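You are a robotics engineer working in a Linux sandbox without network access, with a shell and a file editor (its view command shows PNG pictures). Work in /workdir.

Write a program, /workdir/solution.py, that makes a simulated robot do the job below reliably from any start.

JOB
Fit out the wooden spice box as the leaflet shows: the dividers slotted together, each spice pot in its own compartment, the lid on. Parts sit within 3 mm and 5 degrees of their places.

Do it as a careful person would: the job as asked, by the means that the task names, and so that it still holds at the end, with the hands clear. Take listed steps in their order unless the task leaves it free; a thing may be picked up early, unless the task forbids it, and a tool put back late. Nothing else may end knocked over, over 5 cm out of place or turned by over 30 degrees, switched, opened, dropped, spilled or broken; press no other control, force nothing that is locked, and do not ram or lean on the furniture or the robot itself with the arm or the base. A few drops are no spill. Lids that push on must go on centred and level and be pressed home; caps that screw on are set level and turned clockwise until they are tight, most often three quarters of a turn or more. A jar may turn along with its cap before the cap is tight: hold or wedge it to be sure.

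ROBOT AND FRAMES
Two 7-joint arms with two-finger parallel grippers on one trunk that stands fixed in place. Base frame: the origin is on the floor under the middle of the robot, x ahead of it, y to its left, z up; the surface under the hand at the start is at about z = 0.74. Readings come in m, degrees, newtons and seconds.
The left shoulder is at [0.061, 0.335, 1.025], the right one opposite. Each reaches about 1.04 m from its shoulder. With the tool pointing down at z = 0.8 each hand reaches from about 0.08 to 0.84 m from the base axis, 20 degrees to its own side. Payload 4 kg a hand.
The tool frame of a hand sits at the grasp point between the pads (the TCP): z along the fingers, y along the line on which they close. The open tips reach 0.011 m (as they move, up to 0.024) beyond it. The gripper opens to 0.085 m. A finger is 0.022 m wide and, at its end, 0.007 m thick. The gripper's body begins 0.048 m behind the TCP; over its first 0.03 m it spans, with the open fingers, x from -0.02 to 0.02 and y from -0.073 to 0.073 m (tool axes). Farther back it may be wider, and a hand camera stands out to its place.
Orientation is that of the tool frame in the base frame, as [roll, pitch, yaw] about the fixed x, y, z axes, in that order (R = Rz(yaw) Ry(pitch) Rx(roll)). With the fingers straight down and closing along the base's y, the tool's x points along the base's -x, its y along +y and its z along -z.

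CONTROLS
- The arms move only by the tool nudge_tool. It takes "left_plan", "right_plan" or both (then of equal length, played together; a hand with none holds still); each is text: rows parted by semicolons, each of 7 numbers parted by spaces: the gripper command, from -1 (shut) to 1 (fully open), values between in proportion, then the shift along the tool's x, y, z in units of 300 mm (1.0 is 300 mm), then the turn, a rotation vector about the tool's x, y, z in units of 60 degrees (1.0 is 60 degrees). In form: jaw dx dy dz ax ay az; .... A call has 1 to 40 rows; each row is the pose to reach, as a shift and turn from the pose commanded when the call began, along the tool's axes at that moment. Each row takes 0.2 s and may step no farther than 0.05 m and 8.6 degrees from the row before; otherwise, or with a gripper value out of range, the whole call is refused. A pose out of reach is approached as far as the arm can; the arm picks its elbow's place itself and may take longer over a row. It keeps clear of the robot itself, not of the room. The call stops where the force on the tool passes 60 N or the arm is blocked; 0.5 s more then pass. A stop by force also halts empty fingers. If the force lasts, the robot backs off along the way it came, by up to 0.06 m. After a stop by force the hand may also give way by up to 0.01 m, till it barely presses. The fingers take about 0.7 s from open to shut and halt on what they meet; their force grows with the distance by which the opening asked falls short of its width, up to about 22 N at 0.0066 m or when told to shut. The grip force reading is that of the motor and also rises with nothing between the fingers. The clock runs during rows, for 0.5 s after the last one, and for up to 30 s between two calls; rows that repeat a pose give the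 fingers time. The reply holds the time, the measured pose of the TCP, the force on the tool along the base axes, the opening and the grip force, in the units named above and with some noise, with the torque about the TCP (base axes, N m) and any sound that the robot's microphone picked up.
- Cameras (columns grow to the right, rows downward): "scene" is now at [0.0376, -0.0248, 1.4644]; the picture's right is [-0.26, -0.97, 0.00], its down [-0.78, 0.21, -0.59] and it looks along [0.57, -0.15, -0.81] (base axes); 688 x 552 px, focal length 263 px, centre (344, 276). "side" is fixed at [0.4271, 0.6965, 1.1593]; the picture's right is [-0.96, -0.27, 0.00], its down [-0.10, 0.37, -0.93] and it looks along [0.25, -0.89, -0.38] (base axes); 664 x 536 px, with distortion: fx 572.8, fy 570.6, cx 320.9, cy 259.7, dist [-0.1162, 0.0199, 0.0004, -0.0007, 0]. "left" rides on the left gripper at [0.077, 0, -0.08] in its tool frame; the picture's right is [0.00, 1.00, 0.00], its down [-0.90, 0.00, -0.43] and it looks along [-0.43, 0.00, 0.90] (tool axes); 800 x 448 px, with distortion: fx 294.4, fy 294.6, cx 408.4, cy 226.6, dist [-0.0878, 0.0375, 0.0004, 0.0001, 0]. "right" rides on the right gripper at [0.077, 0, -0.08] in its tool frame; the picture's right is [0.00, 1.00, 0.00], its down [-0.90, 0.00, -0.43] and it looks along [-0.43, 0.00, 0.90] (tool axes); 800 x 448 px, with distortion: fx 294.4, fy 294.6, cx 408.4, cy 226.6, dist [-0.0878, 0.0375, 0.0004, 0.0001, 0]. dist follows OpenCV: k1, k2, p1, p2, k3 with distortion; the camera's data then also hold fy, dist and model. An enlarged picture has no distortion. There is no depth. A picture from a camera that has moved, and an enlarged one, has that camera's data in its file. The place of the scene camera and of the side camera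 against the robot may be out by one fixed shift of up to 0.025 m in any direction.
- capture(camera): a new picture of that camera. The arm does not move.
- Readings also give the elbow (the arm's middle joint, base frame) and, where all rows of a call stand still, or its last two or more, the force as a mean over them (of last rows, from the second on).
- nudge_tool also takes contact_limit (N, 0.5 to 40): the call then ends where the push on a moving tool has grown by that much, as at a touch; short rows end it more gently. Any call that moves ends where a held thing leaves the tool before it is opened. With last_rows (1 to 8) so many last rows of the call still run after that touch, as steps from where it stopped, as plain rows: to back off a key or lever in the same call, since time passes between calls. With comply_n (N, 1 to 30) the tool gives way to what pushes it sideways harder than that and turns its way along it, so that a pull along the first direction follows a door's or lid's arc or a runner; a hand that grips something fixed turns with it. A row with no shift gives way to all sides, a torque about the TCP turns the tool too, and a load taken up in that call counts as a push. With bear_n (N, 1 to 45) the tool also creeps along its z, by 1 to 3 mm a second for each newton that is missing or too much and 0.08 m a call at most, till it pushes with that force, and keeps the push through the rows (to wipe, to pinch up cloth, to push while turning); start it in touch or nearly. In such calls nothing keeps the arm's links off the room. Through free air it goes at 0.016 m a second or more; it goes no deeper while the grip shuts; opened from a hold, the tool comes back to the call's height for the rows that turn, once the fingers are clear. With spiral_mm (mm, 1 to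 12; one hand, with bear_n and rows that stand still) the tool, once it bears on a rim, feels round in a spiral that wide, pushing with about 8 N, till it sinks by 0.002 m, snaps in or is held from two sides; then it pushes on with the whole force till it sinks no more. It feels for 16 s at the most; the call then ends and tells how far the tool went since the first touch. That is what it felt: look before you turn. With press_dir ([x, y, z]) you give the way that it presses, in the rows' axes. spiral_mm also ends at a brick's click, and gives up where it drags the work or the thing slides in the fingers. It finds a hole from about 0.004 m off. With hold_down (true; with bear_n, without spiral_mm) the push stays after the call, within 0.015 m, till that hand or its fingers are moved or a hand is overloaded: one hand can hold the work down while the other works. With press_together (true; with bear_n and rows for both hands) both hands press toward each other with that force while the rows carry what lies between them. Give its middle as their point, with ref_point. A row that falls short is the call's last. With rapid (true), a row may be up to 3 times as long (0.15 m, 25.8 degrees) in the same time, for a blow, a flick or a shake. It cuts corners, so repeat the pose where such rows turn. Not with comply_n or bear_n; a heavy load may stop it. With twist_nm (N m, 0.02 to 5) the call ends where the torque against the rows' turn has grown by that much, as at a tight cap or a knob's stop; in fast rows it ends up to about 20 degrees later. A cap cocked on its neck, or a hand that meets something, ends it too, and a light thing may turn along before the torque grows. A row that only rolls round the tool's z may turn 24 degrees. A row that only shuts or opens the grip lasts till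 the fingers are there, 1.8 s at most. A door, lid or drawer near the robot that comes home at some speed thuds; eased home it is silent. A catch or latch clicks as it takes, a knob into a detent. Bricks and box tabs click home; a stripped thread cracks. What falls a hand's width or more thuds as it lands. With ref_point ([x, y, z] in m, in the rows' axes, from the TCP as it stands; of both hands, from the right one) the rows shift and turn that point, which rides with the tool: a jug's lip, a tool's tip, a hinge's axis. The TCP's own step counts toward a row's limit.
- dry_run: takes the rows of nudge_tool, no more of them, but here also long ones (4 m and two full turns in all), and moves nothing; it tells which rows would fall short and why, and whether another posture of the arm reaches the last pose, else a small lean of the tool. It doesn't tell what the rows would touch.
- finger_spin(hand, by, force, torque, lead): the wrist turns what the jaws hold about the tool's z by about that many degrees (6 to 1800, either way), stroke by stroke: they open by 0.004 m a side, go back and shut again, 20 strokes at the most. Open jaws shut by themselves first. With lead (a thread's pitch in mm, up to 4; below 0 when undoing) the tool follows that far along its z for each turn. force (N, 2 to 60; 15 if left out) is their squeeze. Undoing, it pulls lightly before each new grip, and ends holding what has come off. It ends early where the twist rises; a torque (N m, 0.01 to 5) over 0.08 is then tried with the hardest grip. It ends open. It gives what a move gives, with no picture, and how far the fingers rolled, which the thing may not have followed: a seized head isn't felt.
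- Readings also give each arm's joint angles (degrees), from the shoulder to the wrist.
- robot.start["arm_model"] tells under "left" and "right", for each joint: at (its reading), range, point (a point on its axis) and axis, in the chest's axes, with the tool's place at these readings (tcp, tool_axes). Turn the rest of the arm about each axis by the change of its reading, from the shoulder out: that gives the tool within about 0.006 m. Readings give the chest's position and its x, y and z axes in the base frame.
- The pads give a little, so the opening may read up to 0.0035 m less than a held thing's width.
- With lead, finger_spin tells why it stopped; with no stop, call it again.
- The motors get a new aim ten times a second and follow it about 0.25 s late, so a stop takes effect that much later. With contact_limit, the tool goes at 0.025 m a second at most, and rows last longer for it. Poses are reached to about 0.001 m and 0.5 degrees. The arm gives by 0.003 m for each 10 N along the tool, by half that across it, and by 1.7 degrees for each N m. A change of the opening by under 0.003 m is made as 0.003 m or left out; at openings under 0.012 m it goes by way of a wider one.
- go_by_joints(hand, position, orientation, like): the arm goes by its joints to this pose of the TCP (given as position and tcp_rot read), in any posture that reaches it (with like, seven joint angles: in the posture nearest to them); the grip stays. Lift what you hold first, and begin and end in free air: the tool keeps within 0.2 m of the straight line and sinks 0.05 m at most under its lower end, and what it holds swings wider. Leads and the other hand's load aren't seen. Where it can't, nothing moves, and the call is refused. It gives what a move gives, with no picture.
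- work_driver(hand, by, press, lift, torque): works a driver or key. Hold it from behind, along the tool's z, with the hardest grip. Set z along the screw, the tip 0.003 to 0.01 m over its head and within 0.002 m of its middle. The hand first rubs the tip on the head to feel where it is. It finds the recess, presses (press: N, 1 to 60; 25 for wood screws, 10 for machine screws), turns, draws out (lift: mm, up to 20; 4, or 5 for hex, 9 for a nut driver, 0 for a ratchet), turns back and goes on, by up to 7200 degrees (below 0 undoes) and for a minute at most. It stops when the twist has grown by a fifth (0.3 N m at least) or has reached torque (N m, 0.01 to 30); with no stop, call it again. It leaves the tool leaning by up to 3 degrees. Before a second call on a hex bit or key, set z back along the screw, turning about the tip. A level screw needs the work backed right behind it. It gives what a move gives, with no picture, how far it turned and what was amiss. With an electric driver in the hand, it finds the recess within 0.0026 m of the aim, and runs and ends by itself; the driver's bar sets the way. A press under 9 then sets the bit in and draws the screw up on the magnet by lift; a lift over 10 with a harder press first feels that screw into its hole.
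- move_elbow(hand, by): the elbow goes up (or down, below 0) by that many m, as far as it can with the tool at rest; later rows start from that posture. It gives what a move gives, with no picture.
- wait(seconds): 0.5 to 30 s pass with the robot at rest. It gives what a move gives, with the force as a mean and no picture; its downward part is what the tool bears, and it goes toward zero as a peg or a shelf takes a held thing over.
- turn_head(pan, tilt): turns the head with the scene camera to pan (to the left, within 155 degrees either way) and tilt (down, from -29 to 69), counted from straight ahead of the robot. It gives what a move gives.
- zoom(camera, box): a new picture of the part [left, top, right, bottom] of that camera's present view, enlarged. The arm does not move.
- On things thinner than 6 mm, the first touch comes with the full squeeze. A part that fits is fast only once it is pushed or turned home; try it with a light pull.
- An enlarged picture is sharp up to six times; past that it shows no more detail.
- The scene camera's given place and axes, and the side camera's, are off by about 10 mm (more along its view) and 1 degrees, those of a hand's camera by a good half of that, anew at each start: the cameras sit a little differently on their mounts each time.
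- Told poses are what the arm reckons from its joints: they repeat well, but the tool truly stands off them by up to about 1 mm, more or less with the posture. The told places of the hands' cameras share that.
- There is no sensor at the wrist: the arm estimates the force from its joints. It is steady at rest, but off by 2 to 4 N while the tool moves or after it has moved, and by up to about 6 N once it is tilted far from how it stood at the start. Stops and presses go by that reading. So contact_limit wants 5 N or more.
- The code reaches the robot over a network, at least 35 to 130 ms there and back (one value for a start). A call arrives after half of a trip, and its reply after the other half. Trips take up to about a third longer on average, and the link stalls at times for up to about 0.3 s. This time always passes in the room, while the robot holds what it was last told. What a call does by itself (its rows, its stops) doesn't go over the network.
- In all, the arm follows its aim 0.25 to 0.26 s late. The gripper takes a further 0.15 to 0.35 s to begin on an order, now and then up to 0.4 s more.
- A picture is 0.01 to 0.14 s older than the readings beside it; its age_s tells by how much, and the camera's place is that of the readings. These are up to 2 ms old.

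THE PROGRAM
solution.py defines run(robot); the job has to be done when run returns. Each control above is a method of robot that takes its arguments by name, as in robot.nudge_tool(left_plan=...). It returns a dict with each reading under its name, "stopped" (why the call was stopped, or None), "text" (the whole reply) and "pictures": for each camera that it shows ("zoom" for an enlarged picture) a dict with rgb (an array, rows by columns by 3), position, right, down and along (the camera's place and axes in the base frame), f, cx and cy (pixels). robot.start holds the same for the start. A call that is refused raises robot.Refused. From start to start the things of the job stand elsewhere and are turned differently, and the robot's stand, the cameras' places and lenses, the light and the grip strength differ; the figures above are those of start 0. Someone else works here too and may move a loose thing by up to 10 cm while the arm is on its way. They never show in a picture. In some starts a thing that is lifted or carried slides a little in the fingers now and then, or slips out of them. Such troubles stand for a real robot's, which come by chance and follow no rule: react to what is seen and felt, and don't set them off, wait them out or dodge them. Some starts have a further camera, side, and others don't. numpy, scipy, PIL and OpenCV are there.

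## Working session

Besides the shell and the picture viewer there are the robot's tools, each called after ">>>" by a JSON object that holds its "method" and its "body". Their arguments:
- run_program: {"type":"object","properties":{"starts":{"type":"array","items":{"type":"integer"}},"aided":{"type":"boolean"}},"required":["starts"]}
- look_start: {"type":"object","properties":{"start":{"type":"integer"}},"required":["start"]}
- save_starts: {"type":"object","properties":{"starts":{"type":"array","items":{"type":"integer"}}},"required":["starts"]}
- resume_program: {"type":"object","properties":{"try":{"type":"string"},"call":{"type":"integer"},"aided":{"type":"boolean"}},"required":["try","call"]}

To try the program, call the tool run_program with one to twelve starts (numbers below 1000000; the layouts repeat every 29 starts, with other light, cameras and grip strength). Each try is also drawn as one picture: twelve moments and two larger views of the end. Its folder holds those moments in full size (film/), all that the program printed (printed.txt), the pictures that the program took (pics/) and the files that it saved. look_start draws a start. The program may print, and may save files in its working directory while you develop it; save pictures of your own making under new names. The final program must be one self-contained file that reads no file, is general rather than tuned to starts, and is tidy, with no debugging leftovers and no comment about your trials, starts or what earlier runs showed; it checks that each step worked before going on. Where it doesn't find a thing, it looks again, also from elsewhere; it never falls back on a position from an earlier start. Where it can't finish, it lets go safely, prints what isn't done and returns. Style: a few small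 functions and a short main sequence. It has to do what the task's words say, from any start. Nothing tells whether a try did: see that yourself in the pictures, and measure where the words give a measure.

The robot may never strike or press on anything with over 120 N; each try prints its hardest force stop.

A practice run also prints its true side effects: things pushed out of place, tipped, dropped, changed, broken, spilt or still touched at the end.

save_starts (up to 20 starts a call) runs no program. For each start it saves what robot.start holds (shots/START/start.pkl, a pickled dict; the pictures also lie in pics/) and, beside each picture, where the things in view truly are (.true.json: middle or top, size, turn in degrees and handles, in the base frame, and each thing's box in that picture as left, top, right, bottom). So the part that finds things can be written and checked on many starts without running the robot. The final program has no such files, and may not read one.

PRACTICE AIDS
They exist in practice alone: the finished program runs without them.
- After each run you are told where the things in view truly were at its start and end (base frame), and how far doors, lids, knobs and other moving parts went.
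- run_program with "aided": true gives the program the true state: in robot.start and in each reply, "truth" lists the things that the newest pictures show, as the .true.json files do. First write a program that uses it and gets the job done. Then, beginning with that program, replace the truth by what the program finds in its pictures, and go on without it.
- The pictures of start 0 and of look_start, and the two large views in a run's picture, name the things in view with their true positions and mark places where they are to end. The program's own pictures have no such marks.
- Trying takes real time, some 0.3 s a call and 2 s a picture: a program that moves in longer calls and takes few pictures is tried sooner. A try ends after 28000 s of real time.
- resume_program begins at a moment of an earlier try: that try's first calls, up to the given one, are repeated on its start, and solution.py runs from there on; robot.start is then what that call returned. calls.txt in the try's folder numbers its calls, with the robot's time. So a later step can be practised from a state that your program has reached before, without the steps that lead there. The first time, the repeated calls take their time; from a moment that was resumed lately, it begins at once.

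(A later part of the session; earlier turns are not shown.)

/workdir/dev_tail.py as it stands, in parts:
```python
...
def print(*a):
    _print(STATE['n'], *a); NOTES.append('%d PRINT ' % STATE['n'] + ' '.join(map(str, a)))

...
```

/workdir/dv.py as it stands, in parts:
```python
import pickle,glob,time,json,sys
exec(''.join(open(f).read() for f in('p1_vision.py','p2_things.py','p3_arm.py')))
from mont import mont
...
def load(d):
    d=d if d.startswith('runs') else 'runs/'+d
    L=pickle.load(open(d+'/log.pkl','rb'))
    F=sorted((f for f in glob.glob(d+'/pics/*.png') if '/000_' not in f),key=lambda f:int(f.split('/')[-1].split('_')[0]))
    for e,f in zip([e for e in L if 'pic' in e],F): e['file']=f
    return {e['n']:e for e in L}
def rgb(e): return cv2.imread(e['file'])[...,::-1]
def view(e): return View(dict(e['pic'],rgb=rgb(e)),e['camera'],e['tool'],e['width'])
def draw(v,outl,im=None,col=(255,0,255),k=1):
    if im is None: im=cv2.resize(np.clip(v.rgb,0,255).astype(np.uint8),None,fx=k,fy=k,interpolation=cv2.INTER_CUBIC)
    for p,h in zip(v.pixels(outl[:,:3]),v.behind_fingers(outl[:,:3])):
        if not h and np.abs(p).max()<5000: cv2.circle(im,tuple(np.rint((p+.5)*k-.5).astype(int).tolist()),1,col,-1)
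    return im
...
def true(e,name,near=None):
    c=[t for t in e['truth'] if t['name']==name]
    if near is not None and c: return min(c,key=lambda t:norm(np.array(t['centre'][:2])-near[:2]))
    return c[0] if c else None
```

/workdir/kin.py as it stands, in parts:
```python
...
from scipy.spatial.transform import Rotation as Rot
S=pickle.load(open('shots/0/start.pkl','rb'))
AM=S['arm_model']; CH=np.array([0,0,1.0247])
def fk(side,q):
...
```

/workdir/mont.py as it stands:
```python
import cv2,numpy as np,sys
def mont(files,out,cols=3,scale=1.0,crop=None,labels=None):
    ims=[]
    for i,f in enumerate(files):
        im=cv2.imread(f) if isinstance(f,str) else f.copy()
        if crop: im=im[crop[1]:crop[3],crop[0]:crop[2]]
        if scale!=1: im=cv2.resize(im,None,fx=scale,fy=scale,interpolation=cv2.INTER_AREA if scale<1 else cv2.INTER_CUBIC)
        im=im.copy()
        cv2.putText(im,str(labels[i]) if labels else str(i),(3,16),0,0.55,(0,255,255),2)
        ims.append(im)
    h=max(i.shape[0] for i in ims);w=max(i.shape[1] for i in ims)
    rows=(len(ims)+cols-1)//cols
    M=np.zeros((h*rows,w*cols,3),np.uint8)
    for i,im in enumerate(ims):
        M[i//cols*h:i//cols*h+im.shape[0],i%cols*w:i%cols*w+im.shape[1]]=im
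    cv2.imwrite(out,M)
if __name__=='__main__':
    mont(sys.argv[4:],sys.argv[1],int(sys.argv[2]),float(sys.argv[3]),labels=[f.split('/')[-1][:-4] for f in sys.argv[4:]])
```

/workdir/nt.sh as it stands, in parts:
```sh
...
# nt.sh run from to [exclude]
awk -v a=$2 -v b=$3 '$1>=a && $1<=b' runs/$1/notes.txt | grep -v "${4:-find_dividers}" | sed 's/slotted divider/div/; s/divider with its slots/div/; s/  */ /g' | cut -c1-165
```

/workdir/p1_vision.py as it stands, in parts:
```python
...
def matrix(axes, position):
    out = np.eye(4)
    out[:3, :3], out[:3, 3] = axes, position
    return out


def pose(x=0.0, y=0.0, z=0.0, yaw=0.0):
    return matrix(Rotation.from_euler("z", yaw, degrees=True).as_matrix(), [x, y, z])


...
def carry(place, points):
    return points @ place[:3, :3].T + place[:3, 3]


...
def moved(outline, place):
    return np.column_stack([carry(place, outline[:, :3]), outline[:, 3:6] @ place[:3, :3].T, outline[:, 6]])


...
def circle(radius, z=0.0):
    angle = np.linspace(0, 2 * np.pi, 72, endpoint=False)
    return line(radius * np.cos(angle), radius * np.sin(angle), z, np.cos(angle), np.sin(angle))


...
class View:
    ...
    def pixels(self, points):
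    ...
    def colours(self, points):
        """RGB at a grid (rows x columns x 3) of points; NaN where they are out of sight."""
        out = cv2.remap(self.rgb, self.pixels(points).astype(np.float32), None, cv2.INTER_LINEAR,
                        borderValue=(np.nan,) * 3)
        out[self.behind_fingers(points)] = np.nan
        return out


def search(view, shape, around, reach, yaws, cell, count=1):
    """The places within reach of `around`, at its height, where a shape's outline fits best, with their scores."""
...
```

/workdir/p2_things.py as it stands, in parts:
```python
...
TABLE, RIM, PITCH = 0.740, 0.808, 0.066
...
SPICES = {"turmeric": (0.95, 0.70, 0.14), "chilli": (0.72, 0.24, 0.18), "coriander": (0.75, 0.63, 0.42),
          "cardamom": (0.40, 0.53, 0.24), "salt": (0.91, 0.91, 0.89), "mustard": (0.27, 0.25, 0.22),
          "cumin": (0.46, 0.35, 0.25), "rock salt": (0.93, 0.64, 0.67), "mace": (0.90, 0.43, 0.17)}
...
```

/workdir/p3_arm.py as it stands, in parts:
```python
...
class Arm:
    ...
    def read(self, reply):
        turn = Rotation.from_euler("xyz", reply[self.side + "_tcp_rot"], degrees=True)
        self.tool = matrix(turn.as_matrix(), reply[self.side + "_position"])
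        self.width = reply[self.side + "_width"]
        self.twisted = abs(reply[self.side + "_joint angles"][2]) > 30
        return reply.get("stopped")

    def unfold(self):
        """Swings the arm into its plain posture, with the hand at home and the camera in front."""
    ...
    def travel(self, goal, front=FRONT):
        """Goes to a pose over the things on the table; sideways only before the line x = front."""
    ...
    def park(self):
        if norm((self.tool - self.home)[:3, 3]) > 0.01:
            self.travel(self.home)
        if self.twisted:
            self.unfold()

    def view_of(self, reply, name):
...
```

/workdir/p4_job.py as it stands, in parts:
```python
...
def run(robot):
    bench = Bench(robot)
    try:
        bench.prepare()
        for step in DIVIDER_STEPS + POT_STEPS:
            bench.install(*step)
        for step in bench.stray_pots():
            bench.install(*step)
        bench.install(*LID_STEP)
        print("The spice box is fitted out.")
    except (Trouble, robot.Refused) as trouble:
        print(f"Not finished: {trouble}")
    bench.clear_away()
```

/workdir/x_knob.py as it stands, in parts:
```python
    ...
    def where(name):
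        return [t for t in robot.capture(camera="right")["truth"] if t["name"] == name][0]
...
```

```bash
cd /workdir && python3 - <<'E'
from dv import *
for d,a,b in(('017_start9',236,283),('017_start4',612,640)):
    L=load(d)
    for n in range(a,b):
        e=L.get(n)
        if e and e['call'] in('nudge_tool','go_by_joints') and 'settle' not in e['tag']:
            r=e['rep'];print(n,e['tag'].split('/')[-3:-1],np.round(r['right_position'],2),np.round(r['right_tcp_rot']),np.round(r['right_joint angles']).astype(int),np.round(r['right_elbow'],2),'STOP' if r['stopped'] and 'asked' not in r['stopped'] else '')
E
```

```text
236 ['pick', 'lower'] [ 0.68 -0.24  0.81] [-180.  -26.   -5.] [ 14  44   4  96  16  16 -30] [ 0.34 -0.27  1.33] 
237 ['pick', 'set_fingers'] [ 0.68 -0.24  0.82] [-180.  -26.   -5.] [ 14  43   4  96  16  16 -31] [ 0.34 -0.27  1.33] 
238 ['_main', 'set_fingers'] [ 0.68 -0.24  0.81] [-180.  -26.   -5.] [ 14  43   4  97  16  16 -31] [ 0.34 -0.27  1.33] 
239 ['_main'] [ 0.68 -0.24  0.9 ] [-180.  -26.   -5.] [ 12  35   1  92  14  28 -27] [ 0.3  -0.29  1.37] 
240 ['inspect', 'travel'] [ 0.61 -0.4   0.9 ] [-180.  -33.  -30.] [ 20  29  26 111  17  14 -47] [ 0.26 -0.26  1.39] 
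251 ['pick', 'lower'] [ 0.65 -0.42  0.81] [-180.  -33.  -30.] [ 15  44  23 108  15   2 -46] [ 0.34 -0.26  1.33] 
252 ['pick', 'set_fingers'] [ 0.65 -0.42  0.81] [-180.  -33.  -30.] [ 15  44  23 108  15   2 -46] [ 0.34 -0.26  1.33] 
253 ['_main'] [ 0.65 -0.42  0.89] [-180.  -33.  -30.] [ 13  34  21 104  15  15 -42] [ 0.29 -0.28  1.37] 
254 [] [ 0.65 -0.22  0.89] [180. -33. -16.] [ 34  35  22 102  19  19 -52] [ 0.27 -0.2   1.37] 
255 ['_main', 'travel'] [ 0.65 -0.22  0.9 ] [-180.  -33.  -16.] [ 33  34  21 101  18  20 -51] [ 0.26 -0.2   1.37] 
256 ['_main', 'travel'] [ 0.64 -0.22  1.02] [180. -28. -10.] [ 23  23   9  89  12  43 -32] [ 0.22 -0.27  1.41] 
258 ['_main', 'travel'] [ 0.73 -0.2   0.94] [180. -28.  -0.] [ 16  38   3  78   8  36 -19] [ 0.31 -0.26  1.36] 
260 ['_main', 'travel'] [ 0.73 -0.29  0.94] [180. -28. -20.] [ 16  38  13  79   8  39 -33] [ 0.31 -0.26  1.35] 
262 ['_main', 'travel'] [ 0.67 -0.25  0.94] [-180.  -28.   -0.] [ 10  30   1  94   8  29 -16] [ 0.27 -0.3   1.39] 
264 ['_main', 'travel'] [ 0.75 -0.25  0.94] [180. -28. -10.] [ 16  40   8  75   8  39 -25] [ 0.32 -0.26  1.35] 
266 ['inspect', 'travel'] [ 0.34 -0.22  0.9 ] [-180.  -26.  -60.] [  80   19   43  127   18   43 -112] [ 0.09 -0.19  1.42] 
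274 ['pick', 'lower'] [ 0.36 -0.25  0.8 ] [-180.  -26.  -60.] [  68   35   38  134   14   20 -108] [ 0.16 -0.1   1.37] 
275 ['pick', 'set_fingers'] [ 0.36 -0.25  0.8 ] [-180.  -26.  -60.] [  68   36   39  134   14   19 -109] [ 0.16 -0.1   1.36] 
276 ['_main'] [ 0.36 -0.25  0.86] [-180.  -26.  -60.] [  72   26   41  131   19   32 -109] [ 0.13 -0.16  1.4 ] STOP
277 ['_main', 'set_fingers'] [ 0.36 -0.25  0.86] [-180.  -26.  -60.] [  72   26   41  131   19   32 -109] [ 0.12 -0.16  1.4 ] 
278 ['_main'] [ 0.36 -0.25  0.9 ] [-180.  -26.  -60.] [  75   19   43  128   21   41 -109] [ 0.1  -0.2   1.42] 
279 ['park', 'travel'] [ 0.41 -0.29  1.05] [179. -25. -16.] [ 77 -15  46 120  35  58 -63] [ 0.04 -0.43  1.43] STOP
280 ['_main', 'set_fingers'] [ 0.41 -0.29  1.05] [179. -25. -16.] [ 77 -15  46 120  35  58 -63] [ 0.04 -0.43  1.43] 
281 ['_main'] [ 0.41 -0.29  0.9 ] [180. -25. -17.] [ 65  10  53 140  20  13 -50] [ 0.1  -0.26  1.44] 
282 ['park', 'travel'] [ 0.41 -0.3   1.05] [178. -25. -10.] [ 70 -15  43 120  32  56 -52] [ 0.03 -0.43  1.43] STOP
612 ['_main', 'travel'] [ 0.56 -0.29  1.02] [180. -28. -10.] [ 36  12  31 107   3  36 -19] [ 0.13 -0.28  1.44] 
614 ['park', 'travel'] [ 0.41 -0.3   1.07] [180. -25. -10.] [ 43 -12  24 117  21  54 -39] [ 0.   -0.39  1.44] 
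615 ['inspect', 'travel'] [ 0.56 -0.37  0.9 ] [-180.  -33.  -20.] [ 24  23  27 123   8   5 -28] [ 0.22 -0.27  1.41] 
623 ['pick', 'lower'] [ 0.6  -0.39  0.8 ] [-180.  -33.  -20.] [ 14  40  20 120   6  -9 -28] [ 0.32 -0.27  1.35] 
624 ['pick', 'set_fingers'] [ 0.6  -0.39  0.8 ] [-180.  -33.  -20.] [ 14  40  20 120   6  -9 -28] [ 0.32 -0.27  1.35] 
625 ['put', 'travel'] [ 0.6  -0.39  0.89] [-180.  -33.  -20.] [ 15  28  20 116   7   6 -26] [ 0.25 -0.28  1.39] 
626 ['put', 'travel'] [ 0.46 -0.    0.88] [-180.  -33.   13.] [ 79  31  39 119   1   9 -37] [ 0.11 -0.12  1.38] 
630 ['put', 'lower'] [ 0.46 -0.    0.81] [-180.  -33.   13.] [ 73  40  32 121  -1  -3 -38] [ 0.14 -0.07  1.35] 
631 ['transfer', 'set_fingers'] [ 0.46 -0.    0.81] [-180.  -33.   13.] [ 73  40  32 121  -1  -3 -38] [ 0.14 -0.07  1.35] 
632 ['bring', 'transfer'] [ 0.46 -0.    0.9 ] [-180.  -33.   13.] [ 80  28  40 118   1  12 -36] [ 0.1  -0.13  1.39] 
633 ['inspect', 'travel'] [ 0.42 -0.01  0.9 ] [-180.  -33.   13.] [ 90  27  46 124   2  10 -40] [ 0.07 -0.14  1.4 ] 
635 ['park', 'travel'] [ 0.41 -0.25  1.05] [180. -27.  -6.] [102 -23  56 122  46  62 -71] [ 0.1  -0.49  1.41] STOP
636 ['_main', 'set_fingers'] [ 0.41 -0.25  1.05] [180. -27.  -6.] [102 -23  56 122  46  61 -71] [ 0.1  -0.48  1.41] 
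637 ['_main'] [ 0.41 -0.25  0.9 ] [180. -27.  -6.] [ 142  -18  111  140   76   31 -100] [ 0.16 -0.39  1.43] 
638 ['park', 'travel'] [ 0.41 -0.28  1.03] [178. -27.  -7.] [ 95 -21  56 124  46  57 -68] [ 0.08 -0.47  1.42] STOP
639 ['park', 'travel'] [ 0.41 -0.3   1.07] [178. -26.  -9.] [ 89 -22  51 118  41  65 -62] [ 0.07 -0.48  1.42] STOP
```

```bash
cd /workdir && python3 - <<'E'
s=open('p3_arm.py').read()
s=s.replace('''        if norm((self.tool - self.home)[:3, 3]) > 0.01:
            self.travel(self.home)
        if self.twisted:
            self.unfold()
''','''        if self.twisted:  # so near the trunk as home, the elbow would swing out
            self.travel(pose(x=0.15) @ self.home)
            self.unfold()
        elif norm((self.tool - self.home)[:3, 3]) > 0.01:
            self.travel(self.home)
''').replace('[2]) > 30','[2]) > 25')
open('p3_arm.py','w').write(s)
E
cat > t_fall0.py <<'E'
from dv import *
import re
cases=[]
for d in sorted(glob.glob('runs/017*')):
    L=load(d)
    for l in open(d+'/notes.txt'):
        m=re.search(r"(\d+) DROP (.*?) row",l)
        if not m: continue
        n=int(m[1]);ns=[k for k in range(n+1,n+12) if k in L and 'pic' in L[k] and L[k]['tag'].endswith('_main/look')][:4]
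        if len(ns)<4: continue
        ts=[true(L[k],m[2]+' pot') for k in ns];ts=[t for t in ts if t]
        cases.append(dict(run=d,n=n,name=m[2],ns=ns,t=ts[-1],first=true(L[n],m[2]+' pot'),entries=[L[k] for k in ns],box=true(L[ns[0]],'spice box')))
pickle.dump(cases,open('fall.pkl','wb'))
ims=[];lab=[]
for i,c in enumerate(cases):
    e=c['entries'][0];v=view(e);p=v.pixels(np.array(c['t']['centre'])).astype(int)
    im=cv2.copyMakeBorder(cv2.imread(e['file']),70,70,70,70,0)[p[1]+15:p[1]+125,p[0]+15:p[0]+125]
    ims.append(im);lab.append(f"{i} {c['name'][:4]} t{c['t']['tilt']} y{c['t']['yaw']:.0f}")
mont(ims,'v/a.png',7,2,labels=lab)
print(len(cases), [(i,c['t']['centre'],c['first']['centre']) for i,c in enumerate(cases) if c['first'] and norm(np.subtract(c['t']['centre'],c['first']['centre']))>.002])
S=pickle.load(open('shots/0/start.pkl','rb'));print([j['range'] for j in (S['arm_model']['right']['joints'] if 'joints' in S['arm_model']['right'] else [])], list(S['arm_model']['right']))
E
python3 t_fall0.py
```

```text
40 []
[] ['at', 'range', 'point', 'axis', 'slides', 'tcp', 'tool_axes']
```

View /workdir/v/a.png

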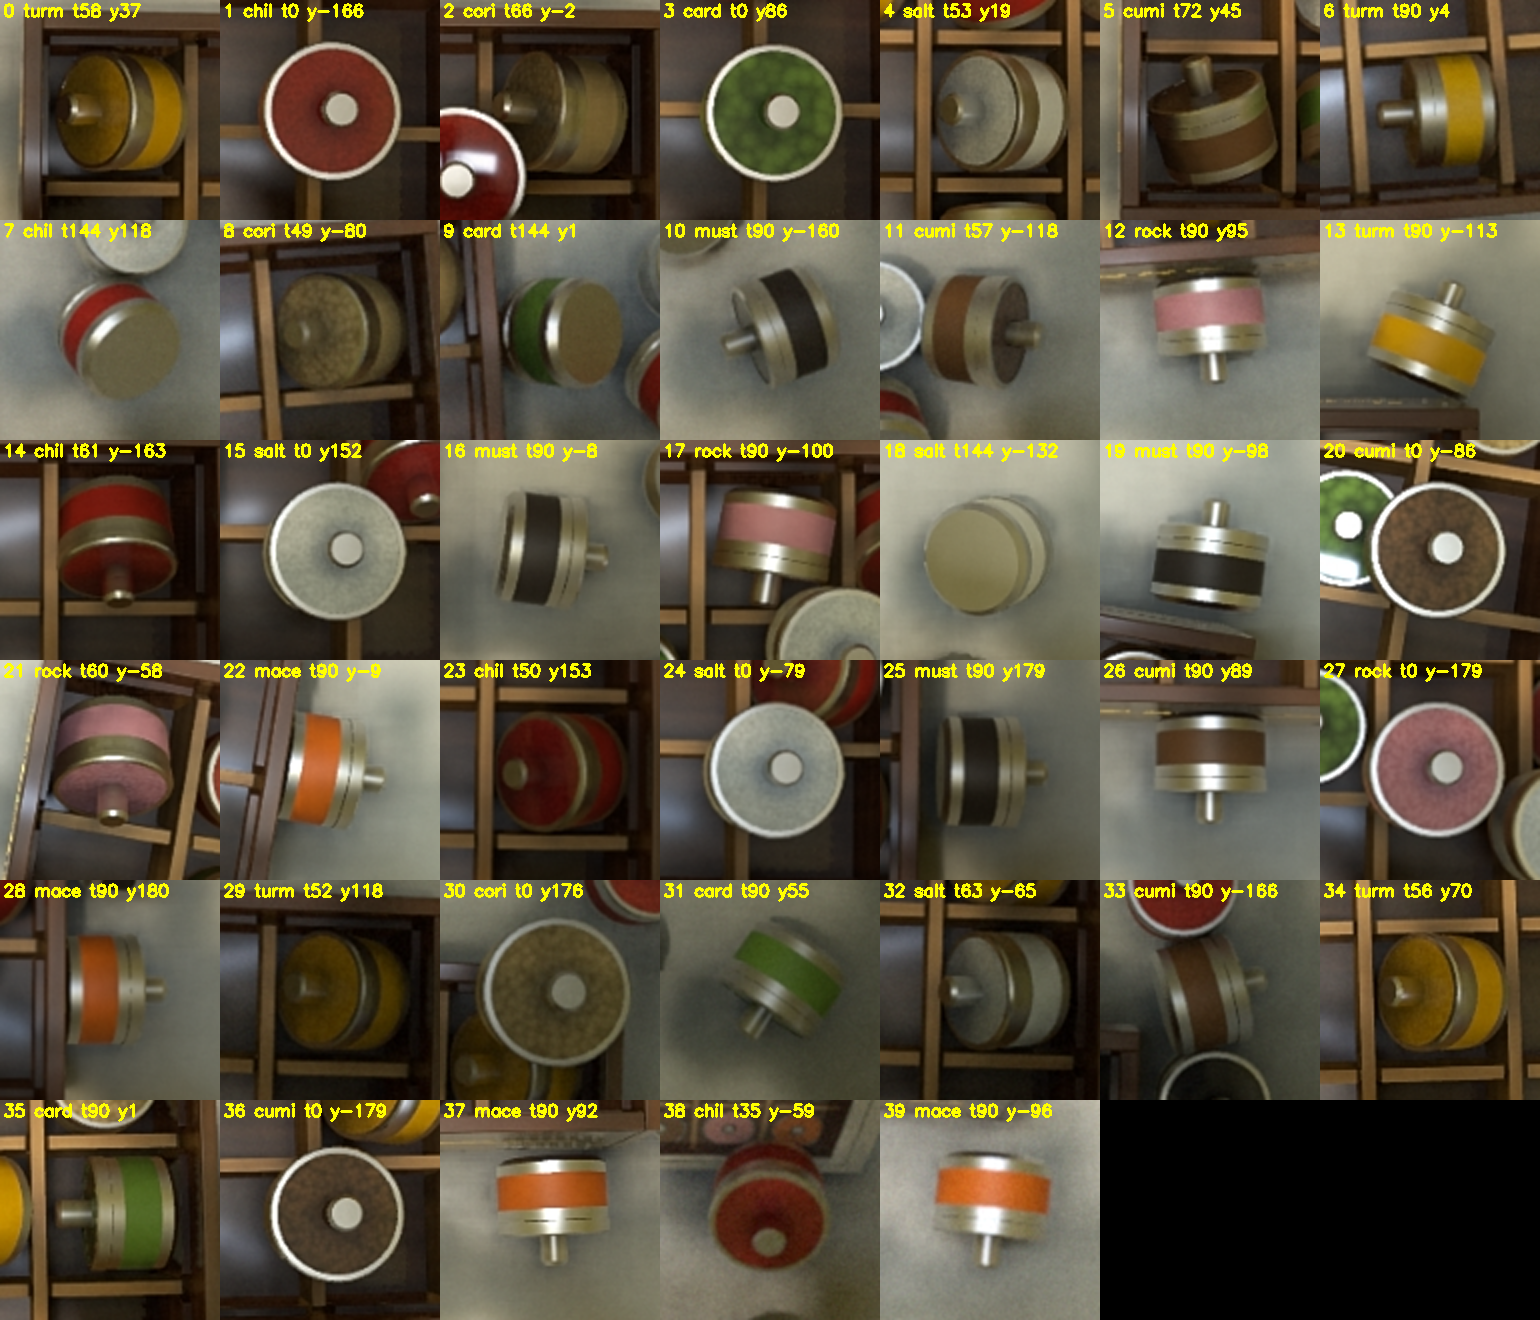

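```bash
cd /workdir && python3 - <<'E'
import pickle
S=pickle.load(open('shots/0/start.pkl','rb'));print(S['arm_model']['right']['range'])
E
cat > f_model.py <<'E'
from dv import *
PR=dict(sig=0.12,wb=0.3,off=0.1,ps=0.35,pw=0.5,edge=0.0)
def tone2(colour):
    r, g, b = np.moveaxis(np.log(np.asarray(colour,np.float32) + PR['off']),-1,0)
    return np.stack([r - g, g - b, PR['wb'] * (r + g + b)/3], -1)
def arc(radius,height,spice,face,n=None):
    a=np.radians(np.linspace(-70,70,7) if face==0 else np.arange(0,360,45)) if n is None else np.radians(n)
    return np.column_stack(np.broadcast_arrays(radius*np.cos(a),radius*np.sin(a),height-0.0184,spice,face))
def skin():
    return np.vstack([arc(.026,h,1,0) for h in(.0065,.022)]+[arc(.026,h,0,0) for h in(.002,.027,.034)]
      +[arc(.028,h,0,0,[-90,90]) for h in(.008,.014,.02)]+[arc(.024,h,1,0,[-90,90]) for h in(.014,)]
      +[arc(.0215,.0367,1,1),arc(.0255,.0367,0,1),arc(.003,.0507,0,1,[0,120,240]),arc(.02,0,0,-1)])
SKIN=skin()
def white_of(view):
    c=view.rgb[::8,::8].reshape(-1,3); c=c[np.argsort(c.min(1))]
    return c[int(.75*len(c)):int(.9*len(c))].mean(0)
def likeness(views,states,colour):
    centres,axes=states[:,:3],states[:,3:]
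    total,count=0,0
    for view in views:
        sight=view.camera[:3,3]-centres; sight/=norm(sight,axis=1,keepdims=True)
        v=np.cross(axes,sight); side=norm(v,axis=1,keepdims=True); v/=side
        pts=centres[:,None]+SKIN[:,:3]@np.stack([np.cross(v,axes),v,axes],1)
        f=tone2(view.colours(pts)/view.white)
        ok=np.isfinite(f).all((1,2)); f=np.nan_to_num(f)
        w=np.where(SKIN[:,4]==0,side,np.maximum((axes*sight).sum(1,keepdims=True)*SKIN[:,4],0))
        ws,wm=w*SKIN[:,3],w*(1-SKIN[:,3]); ws/=ws.sum(1,keepdims=True); wm/=wm.sum(1,keepdims=True)
        ref=(ws[...,None]*f).sum(1)
        alike=1/(1+((f-ref[:,None])**2).sum(2)/PR['sig']**2)
        prior=1/(1+((ref-tone2(colour))**2).sum(1)/PR['ps']**2)
        total=total+ok*((ws-wm)*alike).sum(1)*prior**PR['pw']; count=count+ok
    return total/(count+1)
def ev(views,S,colour): return np.concatenate([likeness(views,S[i:i+4000],colour) for i in range(0,len(S),4000)])
def seeds(rng,around,reach,n,box):
    xy=around[:2]+rng.uniform(-1,1,(n,2))*reach
    ax=rng.normal(size=(n,3));ax/=norm(ax,axis=1,keepdims=True)
    inside=np.abs(carry(inv(box),np.c_[xy,np.zeros(n)])[:,:2]).max(1)<.11
    z=TABLE+inside*np.where(ax[:,2]>.9,.047,.009)+.026*np.sqrt(1-ax[:,2]**2)+.0184*np.abs(ax[:,2])
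    return np.c_[xy,z,ax]
def anneal(views,S,colour,others,rng,keep=150,kids=12,rounds=12):
    for k,sp in enumerate(np.geomspace(1,.08,rounds)):
        sc=ev(views,S,colour)
        if len(others): sc=sc-(norm(S[:,None,:3]-others,axis=2).min(1)<.04)
        best=np.argsort(-sc)[:max(int(keep*sp**.7),10)]
        top,ts=S[best],sc[best]
        S=np.vstack([top,np.repeat(top,kids,0)+sp*rng.normal(size=(len(top)*kids,6))*[.004,.004,.003,.2,.2,.2]])
        S[:,3:]/=norm(S[:,3:],axis=1,keepdims=True)
    return top[0],ts[0]
def boxof(c):
    b=c['box']; return pose(*b['centre'][:2],RIM,b['yaw']) if b else pose(5,5)
def views_of(c):
    vs=[view(e) for e in c['entries']]
    for v in vs: v.white=white_of(v)
    return vs
def others_of(c):
    o={t['name']:np.array(t['centre'])-[0,0,.007] for e in c['entries'] for t in e['truth'] if t['name'].endswith(' pot') and t['name']!=c['name']+' pot'}
    return np.array(list(o.values())).reshape(-1,3)
def drawpot(v,s,im,k=1,col=(255,0,255)):
    a=s[3:];u=np.cross(a,[.3,.1,1]);u/=norm(u);P=matrix(np.c_[u,np.cross(a,u),a],s[:3]-.0184*a)
    for r,h in((.026,.0045),(.026,.024),(.026,.0367),(.0065,.0507)):
        c=moved(circle(r,h),P)[::2]; vis=((v.camera[:3,3]-c[:,:3])*c[:,3:6]).sum(1)>0
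        draw(v,c[vis|(h>.03)],im,col,k)
def sheet(cases,res,out='v/a.png',vi=0):
    ims=[];lab=[]
    for c,(i,s) in zip(cases,res):
        e=c['entries'][vi];v=view(e);p=(v.pixels(np.array(c['t']['centre']))*2).astype(int)
        im=cv2.resize(cv2.imread(e['file']),None,fx=2,fy=2,interpolation=cv2.INTER_CUBIC);drawpot(v,s,im,2)
        ims.append(cv2.copyMakeBorder(im,140,140,140,140,0)[p[1]+40:p[1]+240,p[0]+40:p[0]+240]);lab.append(i)
    mont(ims,out,8,1,labels=lab)
E
cat > t_fall1.py <<'E'
from f_model import *
from multiprocessing import Pool
cases=pickle.load(open('fall.pkl','rb'))
def job(i):
    c=cases[i];rng=np.random.default_rng(i);vs=views_of(c);t=np.array(c['t']['centre'])
    s,sc=anneal(vs,seeds(rng,t,.02,6000,boxof(c)),SPICES[c['name']],others_of(c),rng)
    return s,sc
t0=time.time()
with Pool(2) as P: R=P.map(job,range(len(cases)))
print(time.time()-t0)
o=[]
for i,(c,(s,sc)) in enumerate(zip(cases,R)):
    o.append('%d %s %.2f t%d/%d %s'%(i,c['name'][:4],sc,c['t']['tilt'],np.degrees(np.arccos(s[5])),((s[:3]+.007*s[3:]-c['t']['centre'])*1000).round().astype(int)))
print(' | '.join(o))
sheet(cases,[(i,r[0]) for i,r in enumerate(R)])
E
python3 t_fall1.py
```

```text
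[[-175.0, 175.0], [-126.0, 126.0], [-175.0, 175.0], [2.0, 145.0], [-175.0, 175.0], [-117.0, 117.0], [-175.0, 175.0]]
17.157106161117554
0 turm 0.12 t58/97 [-7 -9  0] | 1 chil 0.17 t0/127 [-11   8 -39] | 2 cori 0.23 t66/110 [ -3 -19 -10] | 3 card 0.25 t0/11 [ 0 -1  1] | 4 salt 0.22 t53/91 [-11 -10   0] | 5 cumi 0.20 t72/115 [-10 -16  -6] | 6 turm 0.13 t90/91 [  3 -20   1] | 7 chil 0.10 t144/98 [-1 -1  9] | 8 cori 0.26 t49/85 [-2 17 -2] | 9 card 0.13 t144/127 [ -2 -14   0] | 10 must 0.19 t90/163 [ 13  -6 -12] | 11 cumi 0.21 t57/131 [ 1  2 -5] | 12 rock 0.30 t90/89 [21  3  1] | 13 turm 0.07 t90/165 [  0   9 -15] | 14 chil 0.17 t61/121 [17 -1 -8] | 15 salt 0.27 t0/11 [ 1 -2  2] | 16 must 0.23 t90/103 [ 4 21 -4] | 17 rock 0.31 t90/92 [19 -3  0] | 18 salt 0.28 t144/173 [  0  13 -11] | 19 must 0.18 t90/170 [-6 -4  0] | 20 cumi 0.24 t0/131 [ -8   3 -30] | 21 rock 0.18 t60/132 [ 5 -3  0] | 22 mace 0.16 t90/94 [ 0  0 -2] | 23 chil 0.19 t50/129 [  2 -15 -13] | 24 salt 0.23 t0/7 [0 0 9] | 25 must 0.21 t90/82 [0 3 0] | 26 cumi 0.19 t90/172 [  6   4 -13] | 27 rock 0.27 t0/10 [ 1 -2  0] | 28 mace 0.14 t90/95 [ 1  0 -2] | 29 turm 0.15 t52/107 [-12   4 -16] | 30 cori 0.32 t0/1 [ 1  0 -5] | 31 card 0.12 t90/82 [ 13 -11  -2] | 32 salt 0.24 t63/130 [-4 -2 -5] | 33 cumi 0.18 t90/102 [-1 -1  3] | 34 turm 0.13 t56/81 [ 18 -13  -7] | 35 card 0.23 t90/92 [  0 -19   0] | 36 cumi 0.33 t0/4 [0 0 1] | 37 mace 0.14 t90/96 [18  0  0] | 38 chil 0.14 t35/131 [ 5  5 -4] | 39 mace 0.15 t90/94 [18 -2 -1]
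```

View /workdir/v/a.png

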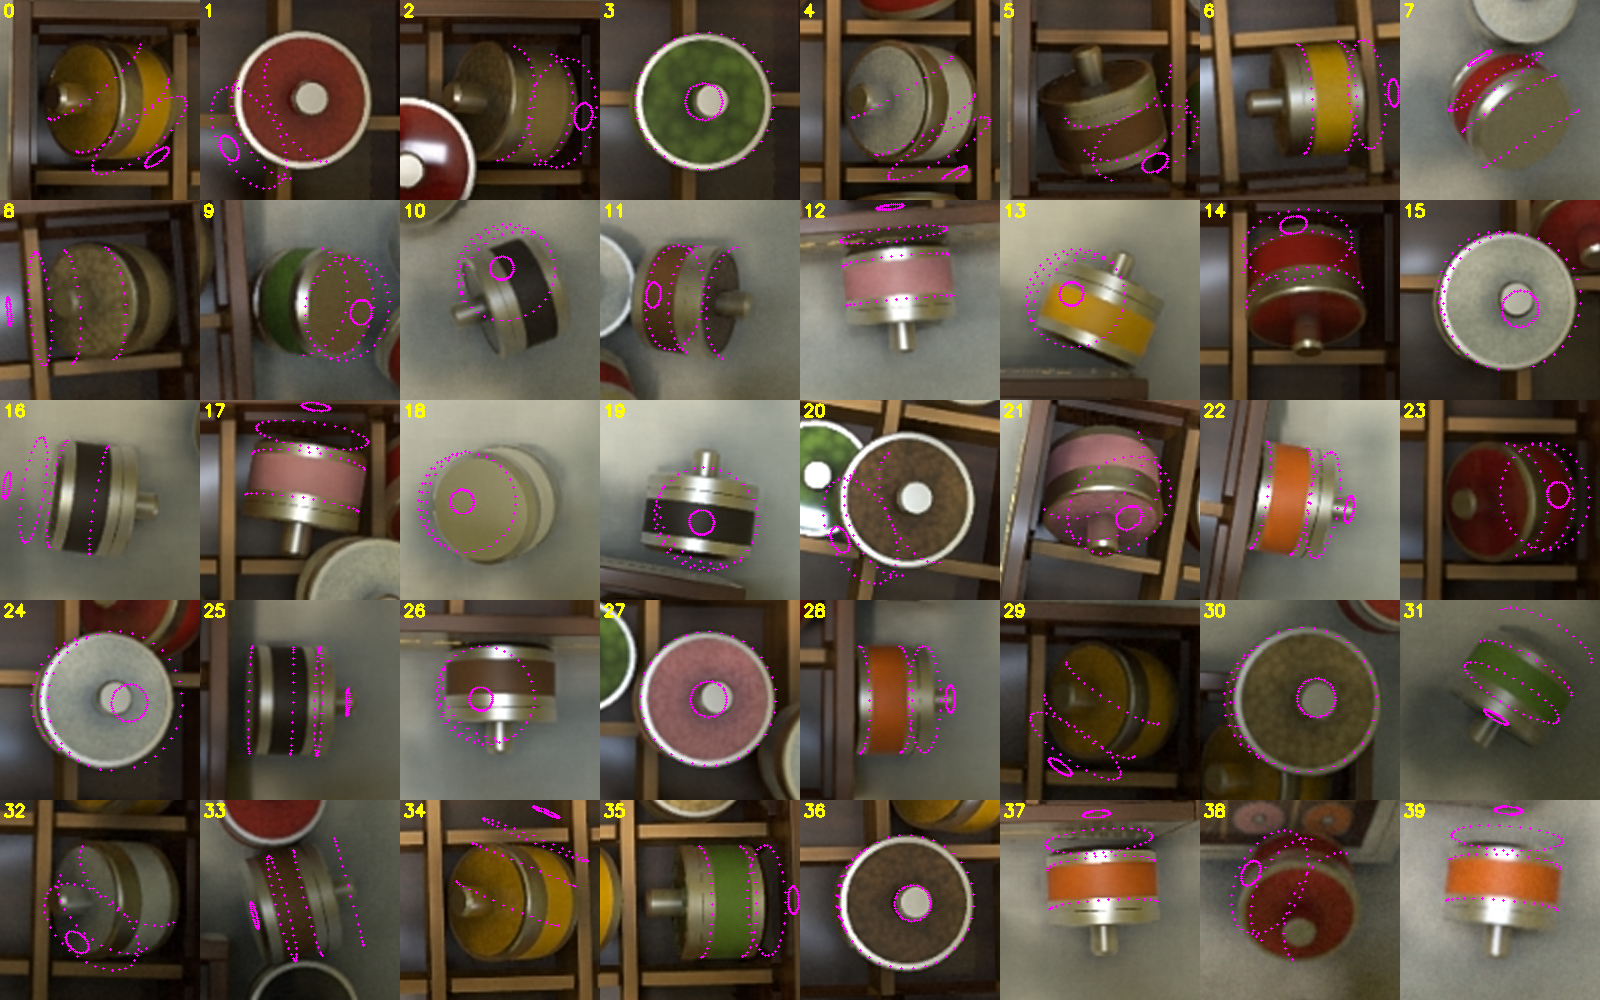

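```bash
cd /workdir && cat >> f_model.py <<'E'

# ---- edge model
PR.update(eps=0.02,alpha=0.5,blur0=3,blur1=0.8,cw=1.0,knob=1.0,loff=25)
def ring(radius,height,angles,face,weight=1):
    a=np.radians(angles)
    return np.column_stack(np.broadcast_arrays(radius*np.cos(a),radius*np.sin(a),height-.0184,-np.sin(a),np.cos(a),0,face,weight))
def flank(radius,heights,face,weight=1):
    return np.vstack([np.column_stack(np.broadcast_arrays(0.1*radius,s*radius,np.array(heights)-.0184,0,0,1,face,weight)) for s in(-1,1)])
def wire():
    F=np.linspace(-77,77,8);B=F+180;k=PR['knob']
    # faces: 0 always, 1 side, 2 top, 3 bottom, 4 knob, 5 knob side
    return np.vstack([ring(.026,.0045,F,1),ring(.026,.024,F,1),ring(.026,.0367,F,6),ring(.026,0,F,7),
       ring(.026,.0367,B,2),ring(.0237,.0367,np.r_[F[::2],B[1::2]],2),ring(.026,0,B,3),flank(.026,[.004,.013,.022,.031],1),
       flank(.0065,[.041,.045,.049],5,k),ring(.0065,.0507,np.arange(0,360,60),4,k*.5)])
WIRE=wire()
def field_of(view,blur):
    lg=np.log(view.rgb+PR['loff'])
    sl=cv2.Sobel(lg,-1,1,0)+1j*cv2.Sobel(lg,-1,0,1)
    f=(sl**2).sum(2)/((np.abs(sl)**2).sum(2)+PR['eps'])
    f=np.dstack([f.real,f.imag]).astype(np.float32)
    return cv2.GaussianBlur(f,(0,0),blur)*(1+0.3*blur)
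BAND=np.vstack([ring(.026,h,np.linspace(-50,50,3),1) for h in(.008,.02)]+[ring(.018,.0367,np.arange(0,360,90),2)])
def likeness(views,states,colour):
    centres,axes=states[:,:3],states[:,3:]
    total,count=np.zeros(len(states)),np.zeros(len(states))
    for view in views:
        ok=np.isfinite(view.colours(centres[:,None]+[[.02,.02,0],[.02,-.02,0],[-.02,.02,0],[-.02,-.02,0]])).all((1,2))
        if not ok.any(): continue
        c,a=centres[ok],axes[ok]
        sight=view.camera[:3,3]-c; sight/=norm(sight,axis=1,keepdims=True)
        v=np.cross(a,sight); side=norm(v,axis=1); v/=side[:,None]
        R=np.stack([np.cross(v,a),v,a],1)
        pts=c[:,None]+WIRE[:,:3]@R
        px=view.pixels(pts); J=view.pixels(c[:,None]+.001*R)-view.pixels(c)[:,None]
        t=WIRE[:,3:6]@(J[...,0]+1j*J[...,1]).T; t=t.T
        f=cv2.remap(view.field,px.astype(np.float32),None,cv2.INTER_LINEAR)
        r=-((f[...,0]+1j*f[...,1])*np.conj(t)/t).real
        top=(a*sight).sum(1); cl=lambda x:np.clip(x,0,1)
        W=np.stack([top*0+1,side,cl(4*top-.4),cl(-4*top-.4),cl(4*top+2.2),side*cl(4*top+2.2),np.maximum(side,top),np.maximum(side,-top)],1)
        w=W[:,WIRE[:,6].astype(int)]*WIRE[:,7]
        s=(w*r).sum(1)/w.sum(1)**PR['alpha']/60**(1-PR['alpha'])
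        wb=np.stack([top*0,side,cl(top)],1)[:,BAND[:,6].astype(int)]
        col=np.nan_to_num(view.colours(c[:,None]+BAND[:,:3]@R))/view.white
        d=((tone2(col)-tone2(colour))**2).sum(2)
        prior=(wb/(1+d/PR['ps']**2)).sum(1)/wb.sum(1)
        total[ok]+=s*prior**PR['pw'];count[ok]+=1
    return total/(count+1)
def anneal(views,S,colour,others,rng,keep=300,kids=8,rounds=14,out=1):
    for k,sp in enumerate(np.geomspace(1,.08,rounds)):
        for v in views: v.field=field_of(v,max(PR['blur0']*sp,PR['blur1']))
        sc=ev(views,S,colour)
        if len(others): sc=sc-(norm(S[:,None,:3]-others,axis=2).min(1)<.04)
        order=np.argsort(-sc)
        cells=np.floor(S[order]/(sp**.5*np.array([.008,.008,.02,.5,.5,.5])))
        best=order[np.sort(np.unique(cells,axis=0,return_index=True)[1])][:max(int(keep*sp**.7),10)]
        top,ts=S[best],sc[best]
        S=np.vstack([top,np.repeat(top,kids,0)+sp*rng.normal(size=(len(top)*kids,6))*[.003,.003,.002,.15,.15,.15]])
        S[:,3:]/=norm(S[:,3:],axis=1,keepdims=True)
    return top[0],ts[0]
E
python3 t_fall1.py
```

```text
72.5785026550293
0 turm 0.41 t58/58 [ 0  3 -2] | 1 chil 0.51 t0/3 [ 0  0 -1] | 2 cori 0.41 t66/65 [ 0  1 -2] | 3 card 0.55 t0/2 [-1  1 -1] | 4 salt 0.57 t53/54 [ 0  1 -1] | 5 cumi 0.40 t72/72 [-1  1  0] | 6 turm 0.24 t90/129 [ 0 -3 -3] | 7 chil 0.38 t144/151 [-1  0 -2] | 8 cori 0.51 t49/43 [1 1 0] | 9 card 0.40 t144/146 [ 1  1 -4] | 10 must 0.33 t90/88 [0 1 2] | 11 cumi 0.47 t57/54 [ 0  0 -1] | 12 rock 0.35 t90/81 [-2  1 -3] | 13 turm 0.23 t90/80 [ 3 -2 -4] | 14 chil 0.51 t61/60 [ 0 -1 -2] | 15 salt 0.61 t0/1 [-1  0  2] | 16 must 0.33 t90/81 [ 0 -3  2] | 17 rock 0.29 t90/33 [ 9 -4  5] | 18 salt 0.50 t144/146 [ 1 -1 -4] | 19 must 0.37 t90/89 [-1  1  0] | 20 cumi 0.59 t0/1 [ 1 -1 -1] | 21 rock 0.48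 t60/59 [ 0 -1 -3] | 22 mace 0.28 t90/88 [0 1 0] | 23 chil 0.53 t50/49 [ 1  1 -2] | 24 salt 0.56 t0/1 [ 0  0 -1] | 25 must 0.38 t90/88 [ 1  0 -1] | 26 cumi 0.36 t90/88 [1 1 2] | 27 rock 0.56 t0/3 [0 0 0] | 28 mace 0.28 t90/87 [ 0  0 -2] | 29 turm 0.47 t52/51 [ 0  1 -2] | 30 cori 0.56 t0/1 [ 1  0 -3] | 31 card 0.29 t90/87 [0 0 2] | 32 salt 0.53 t63/63 [ 1  1 -1] | 33 cumi 0.27 t90/82 [ 2 -2  0] | 34 turm 0.50 t56/59 [0 1 1] | 35 card 0.29 t90/125 [-1 -6 -2] | 36 cumi 0.58 t0/2 [-1  0  0] | 37 mace 0.28 t90/89 [0 0 0] | 38 chil 0.52 t35/30 [ 0  1 -6] | 39 mace 0.29 t90/83 [-3  1 -1]
```

View /workdir/v/a.png

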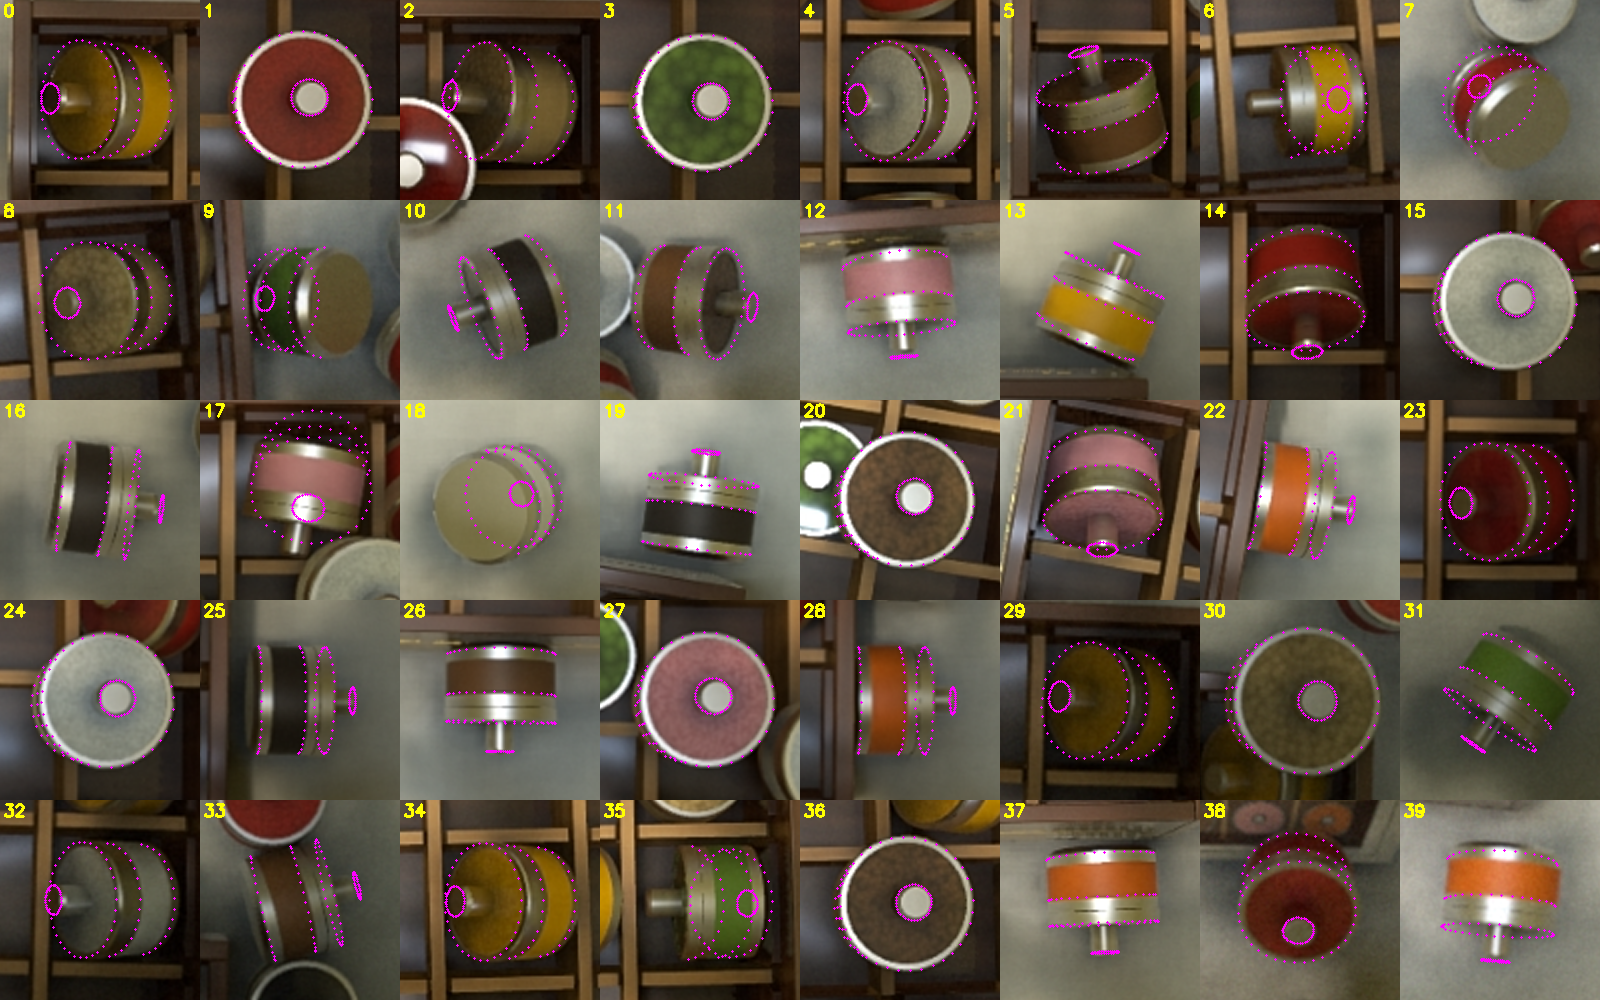

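```bash
cd /workdir && cat > t_fall2.py <<'E'
from f_model import *
from multiprocessing import Pool
cases=pickle.load(open('fall.pkl','rb'))
def job(i):
    c=cases[i];rng=np.random.default_rng(i);vs=views_of(c);t=np.array(c['t']['centre'])
    S=seeds(rng,t,.01,20000,boxof(c));S=S[np.abs(np.degrees(np.arccos(S[:,5]))-c['t']['tilt'])<8][:1500]
    s,sc=anneal(vs,S,SPICES[c['name']],others_of(c),rng,keep=60)
    if c['t']['tilt']==90: s[5]=0;s[3:]/=norm(s[3:])
    H=np.arange(-3,42,1)*.001;out=[];ko=[]
    for v in vs:
        f=field_of(v,.5);a=s[3:];sight=v.camera[:3,3]-s[:3];vv=np.cross(a,sight);vv/=norm(vv);R=np.stack([np.cross(vv,a),vv,a])
        def resp(W):
            p=s[:3]+W[:,:3]@R;px=v.pixels(p);t=v.pixels(p+.001*W[:,3:6]@R)-px;t=t[:,0]+1j*t[:,1]
            g=cv2.remap(f,px[None].astype(np.float32),None,1)[0];return -((g[:,0]+1j*g[:,1])*np.conj(t)/t).real.mean()
        lg=np.log(v.rgb+25)
        def col(h): return v.colours((s[:3]+ring(.026,h,np.linspace(-60,60,9),1)[:,:3]@R)[None])[0]
        out.append([np.nanmean(norm(np.log(col(h+.0005)+25)-np.log(col(h-.0005)+25),axis=1)) for h in H])
    return s,np.nanmean(out,0)
ids=[i for i,c in enumerate(cases) if c['t']['tilt']>40]
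with Pool(2) as P: R=dict(zip(ids,P.map(job,ids)))
pickle.dump({i:r[0] for i,r in R.items()},open('fall_true.pkl','wb'))
for sel in([i for i in ids if cases[i]['t']['tilt']==90],[i for i in ids if cases[i]['t']['tilt']<90]):
    print(dict(zip(range(-3,42),(100*np.mean([R[i][1] for i in sel],0)).round().astype(int).tolist())))
print([(i,round(np.degrees(np.arccos(R[i][0][5])))) for i in(6,17,35)])
E
python3 t_fall2.py
```

```text
{-3: 17, -2: 18, -1: 18, 0: 21, 1: 21, 2: 23, 3: 34, 4: 22, 5: 11, 6: 10, 7: 13, 8: 23, 9: 26, 10: 12, 11: 5, 12: 4, 13: 3, 14: 2, 15: 2, 16: 2, 17: 3, 18: 4, 19: 6, 20: 7, 21: 8, 22: 10, 23: 19, 24: 28, 25: 18, 26: 6, 27: 3, 28: 4, 29: 6, 30: 6, 31: 7, 32: 6, 33: 7, 34: 9, 35: 15, 36: 19, 37: 15, 38: 8, 39: 6, 40: 6, 41: 6}
{-3: 11, -2: 12, -1: 14, 0: 16, 1: 19, 2: 22, 3: 20, 4: 14, 5: 11, 6: 13, 7: 16, 8: 15, 9: 11, 10: 5, 11: 3, 12: 2, 13: 2, 14: 2, 15: 2, 16: 2, 17: 2, 18: 2, 19: 4, 20: 6, 21: 9, 22: 13, 23: 17, 24: 17, 25: 11, 26: 5, 27: 3, 28: 3, 29: 4, 30: 5, 31: 6, 32: 9, 33: 11, 34: 15, 35: 17, 36: 21, 37: 25, 38: 18, 39: 11, 40: 8, 41: 7}
[(6, 90), (17, 90), (35, 90)]
```

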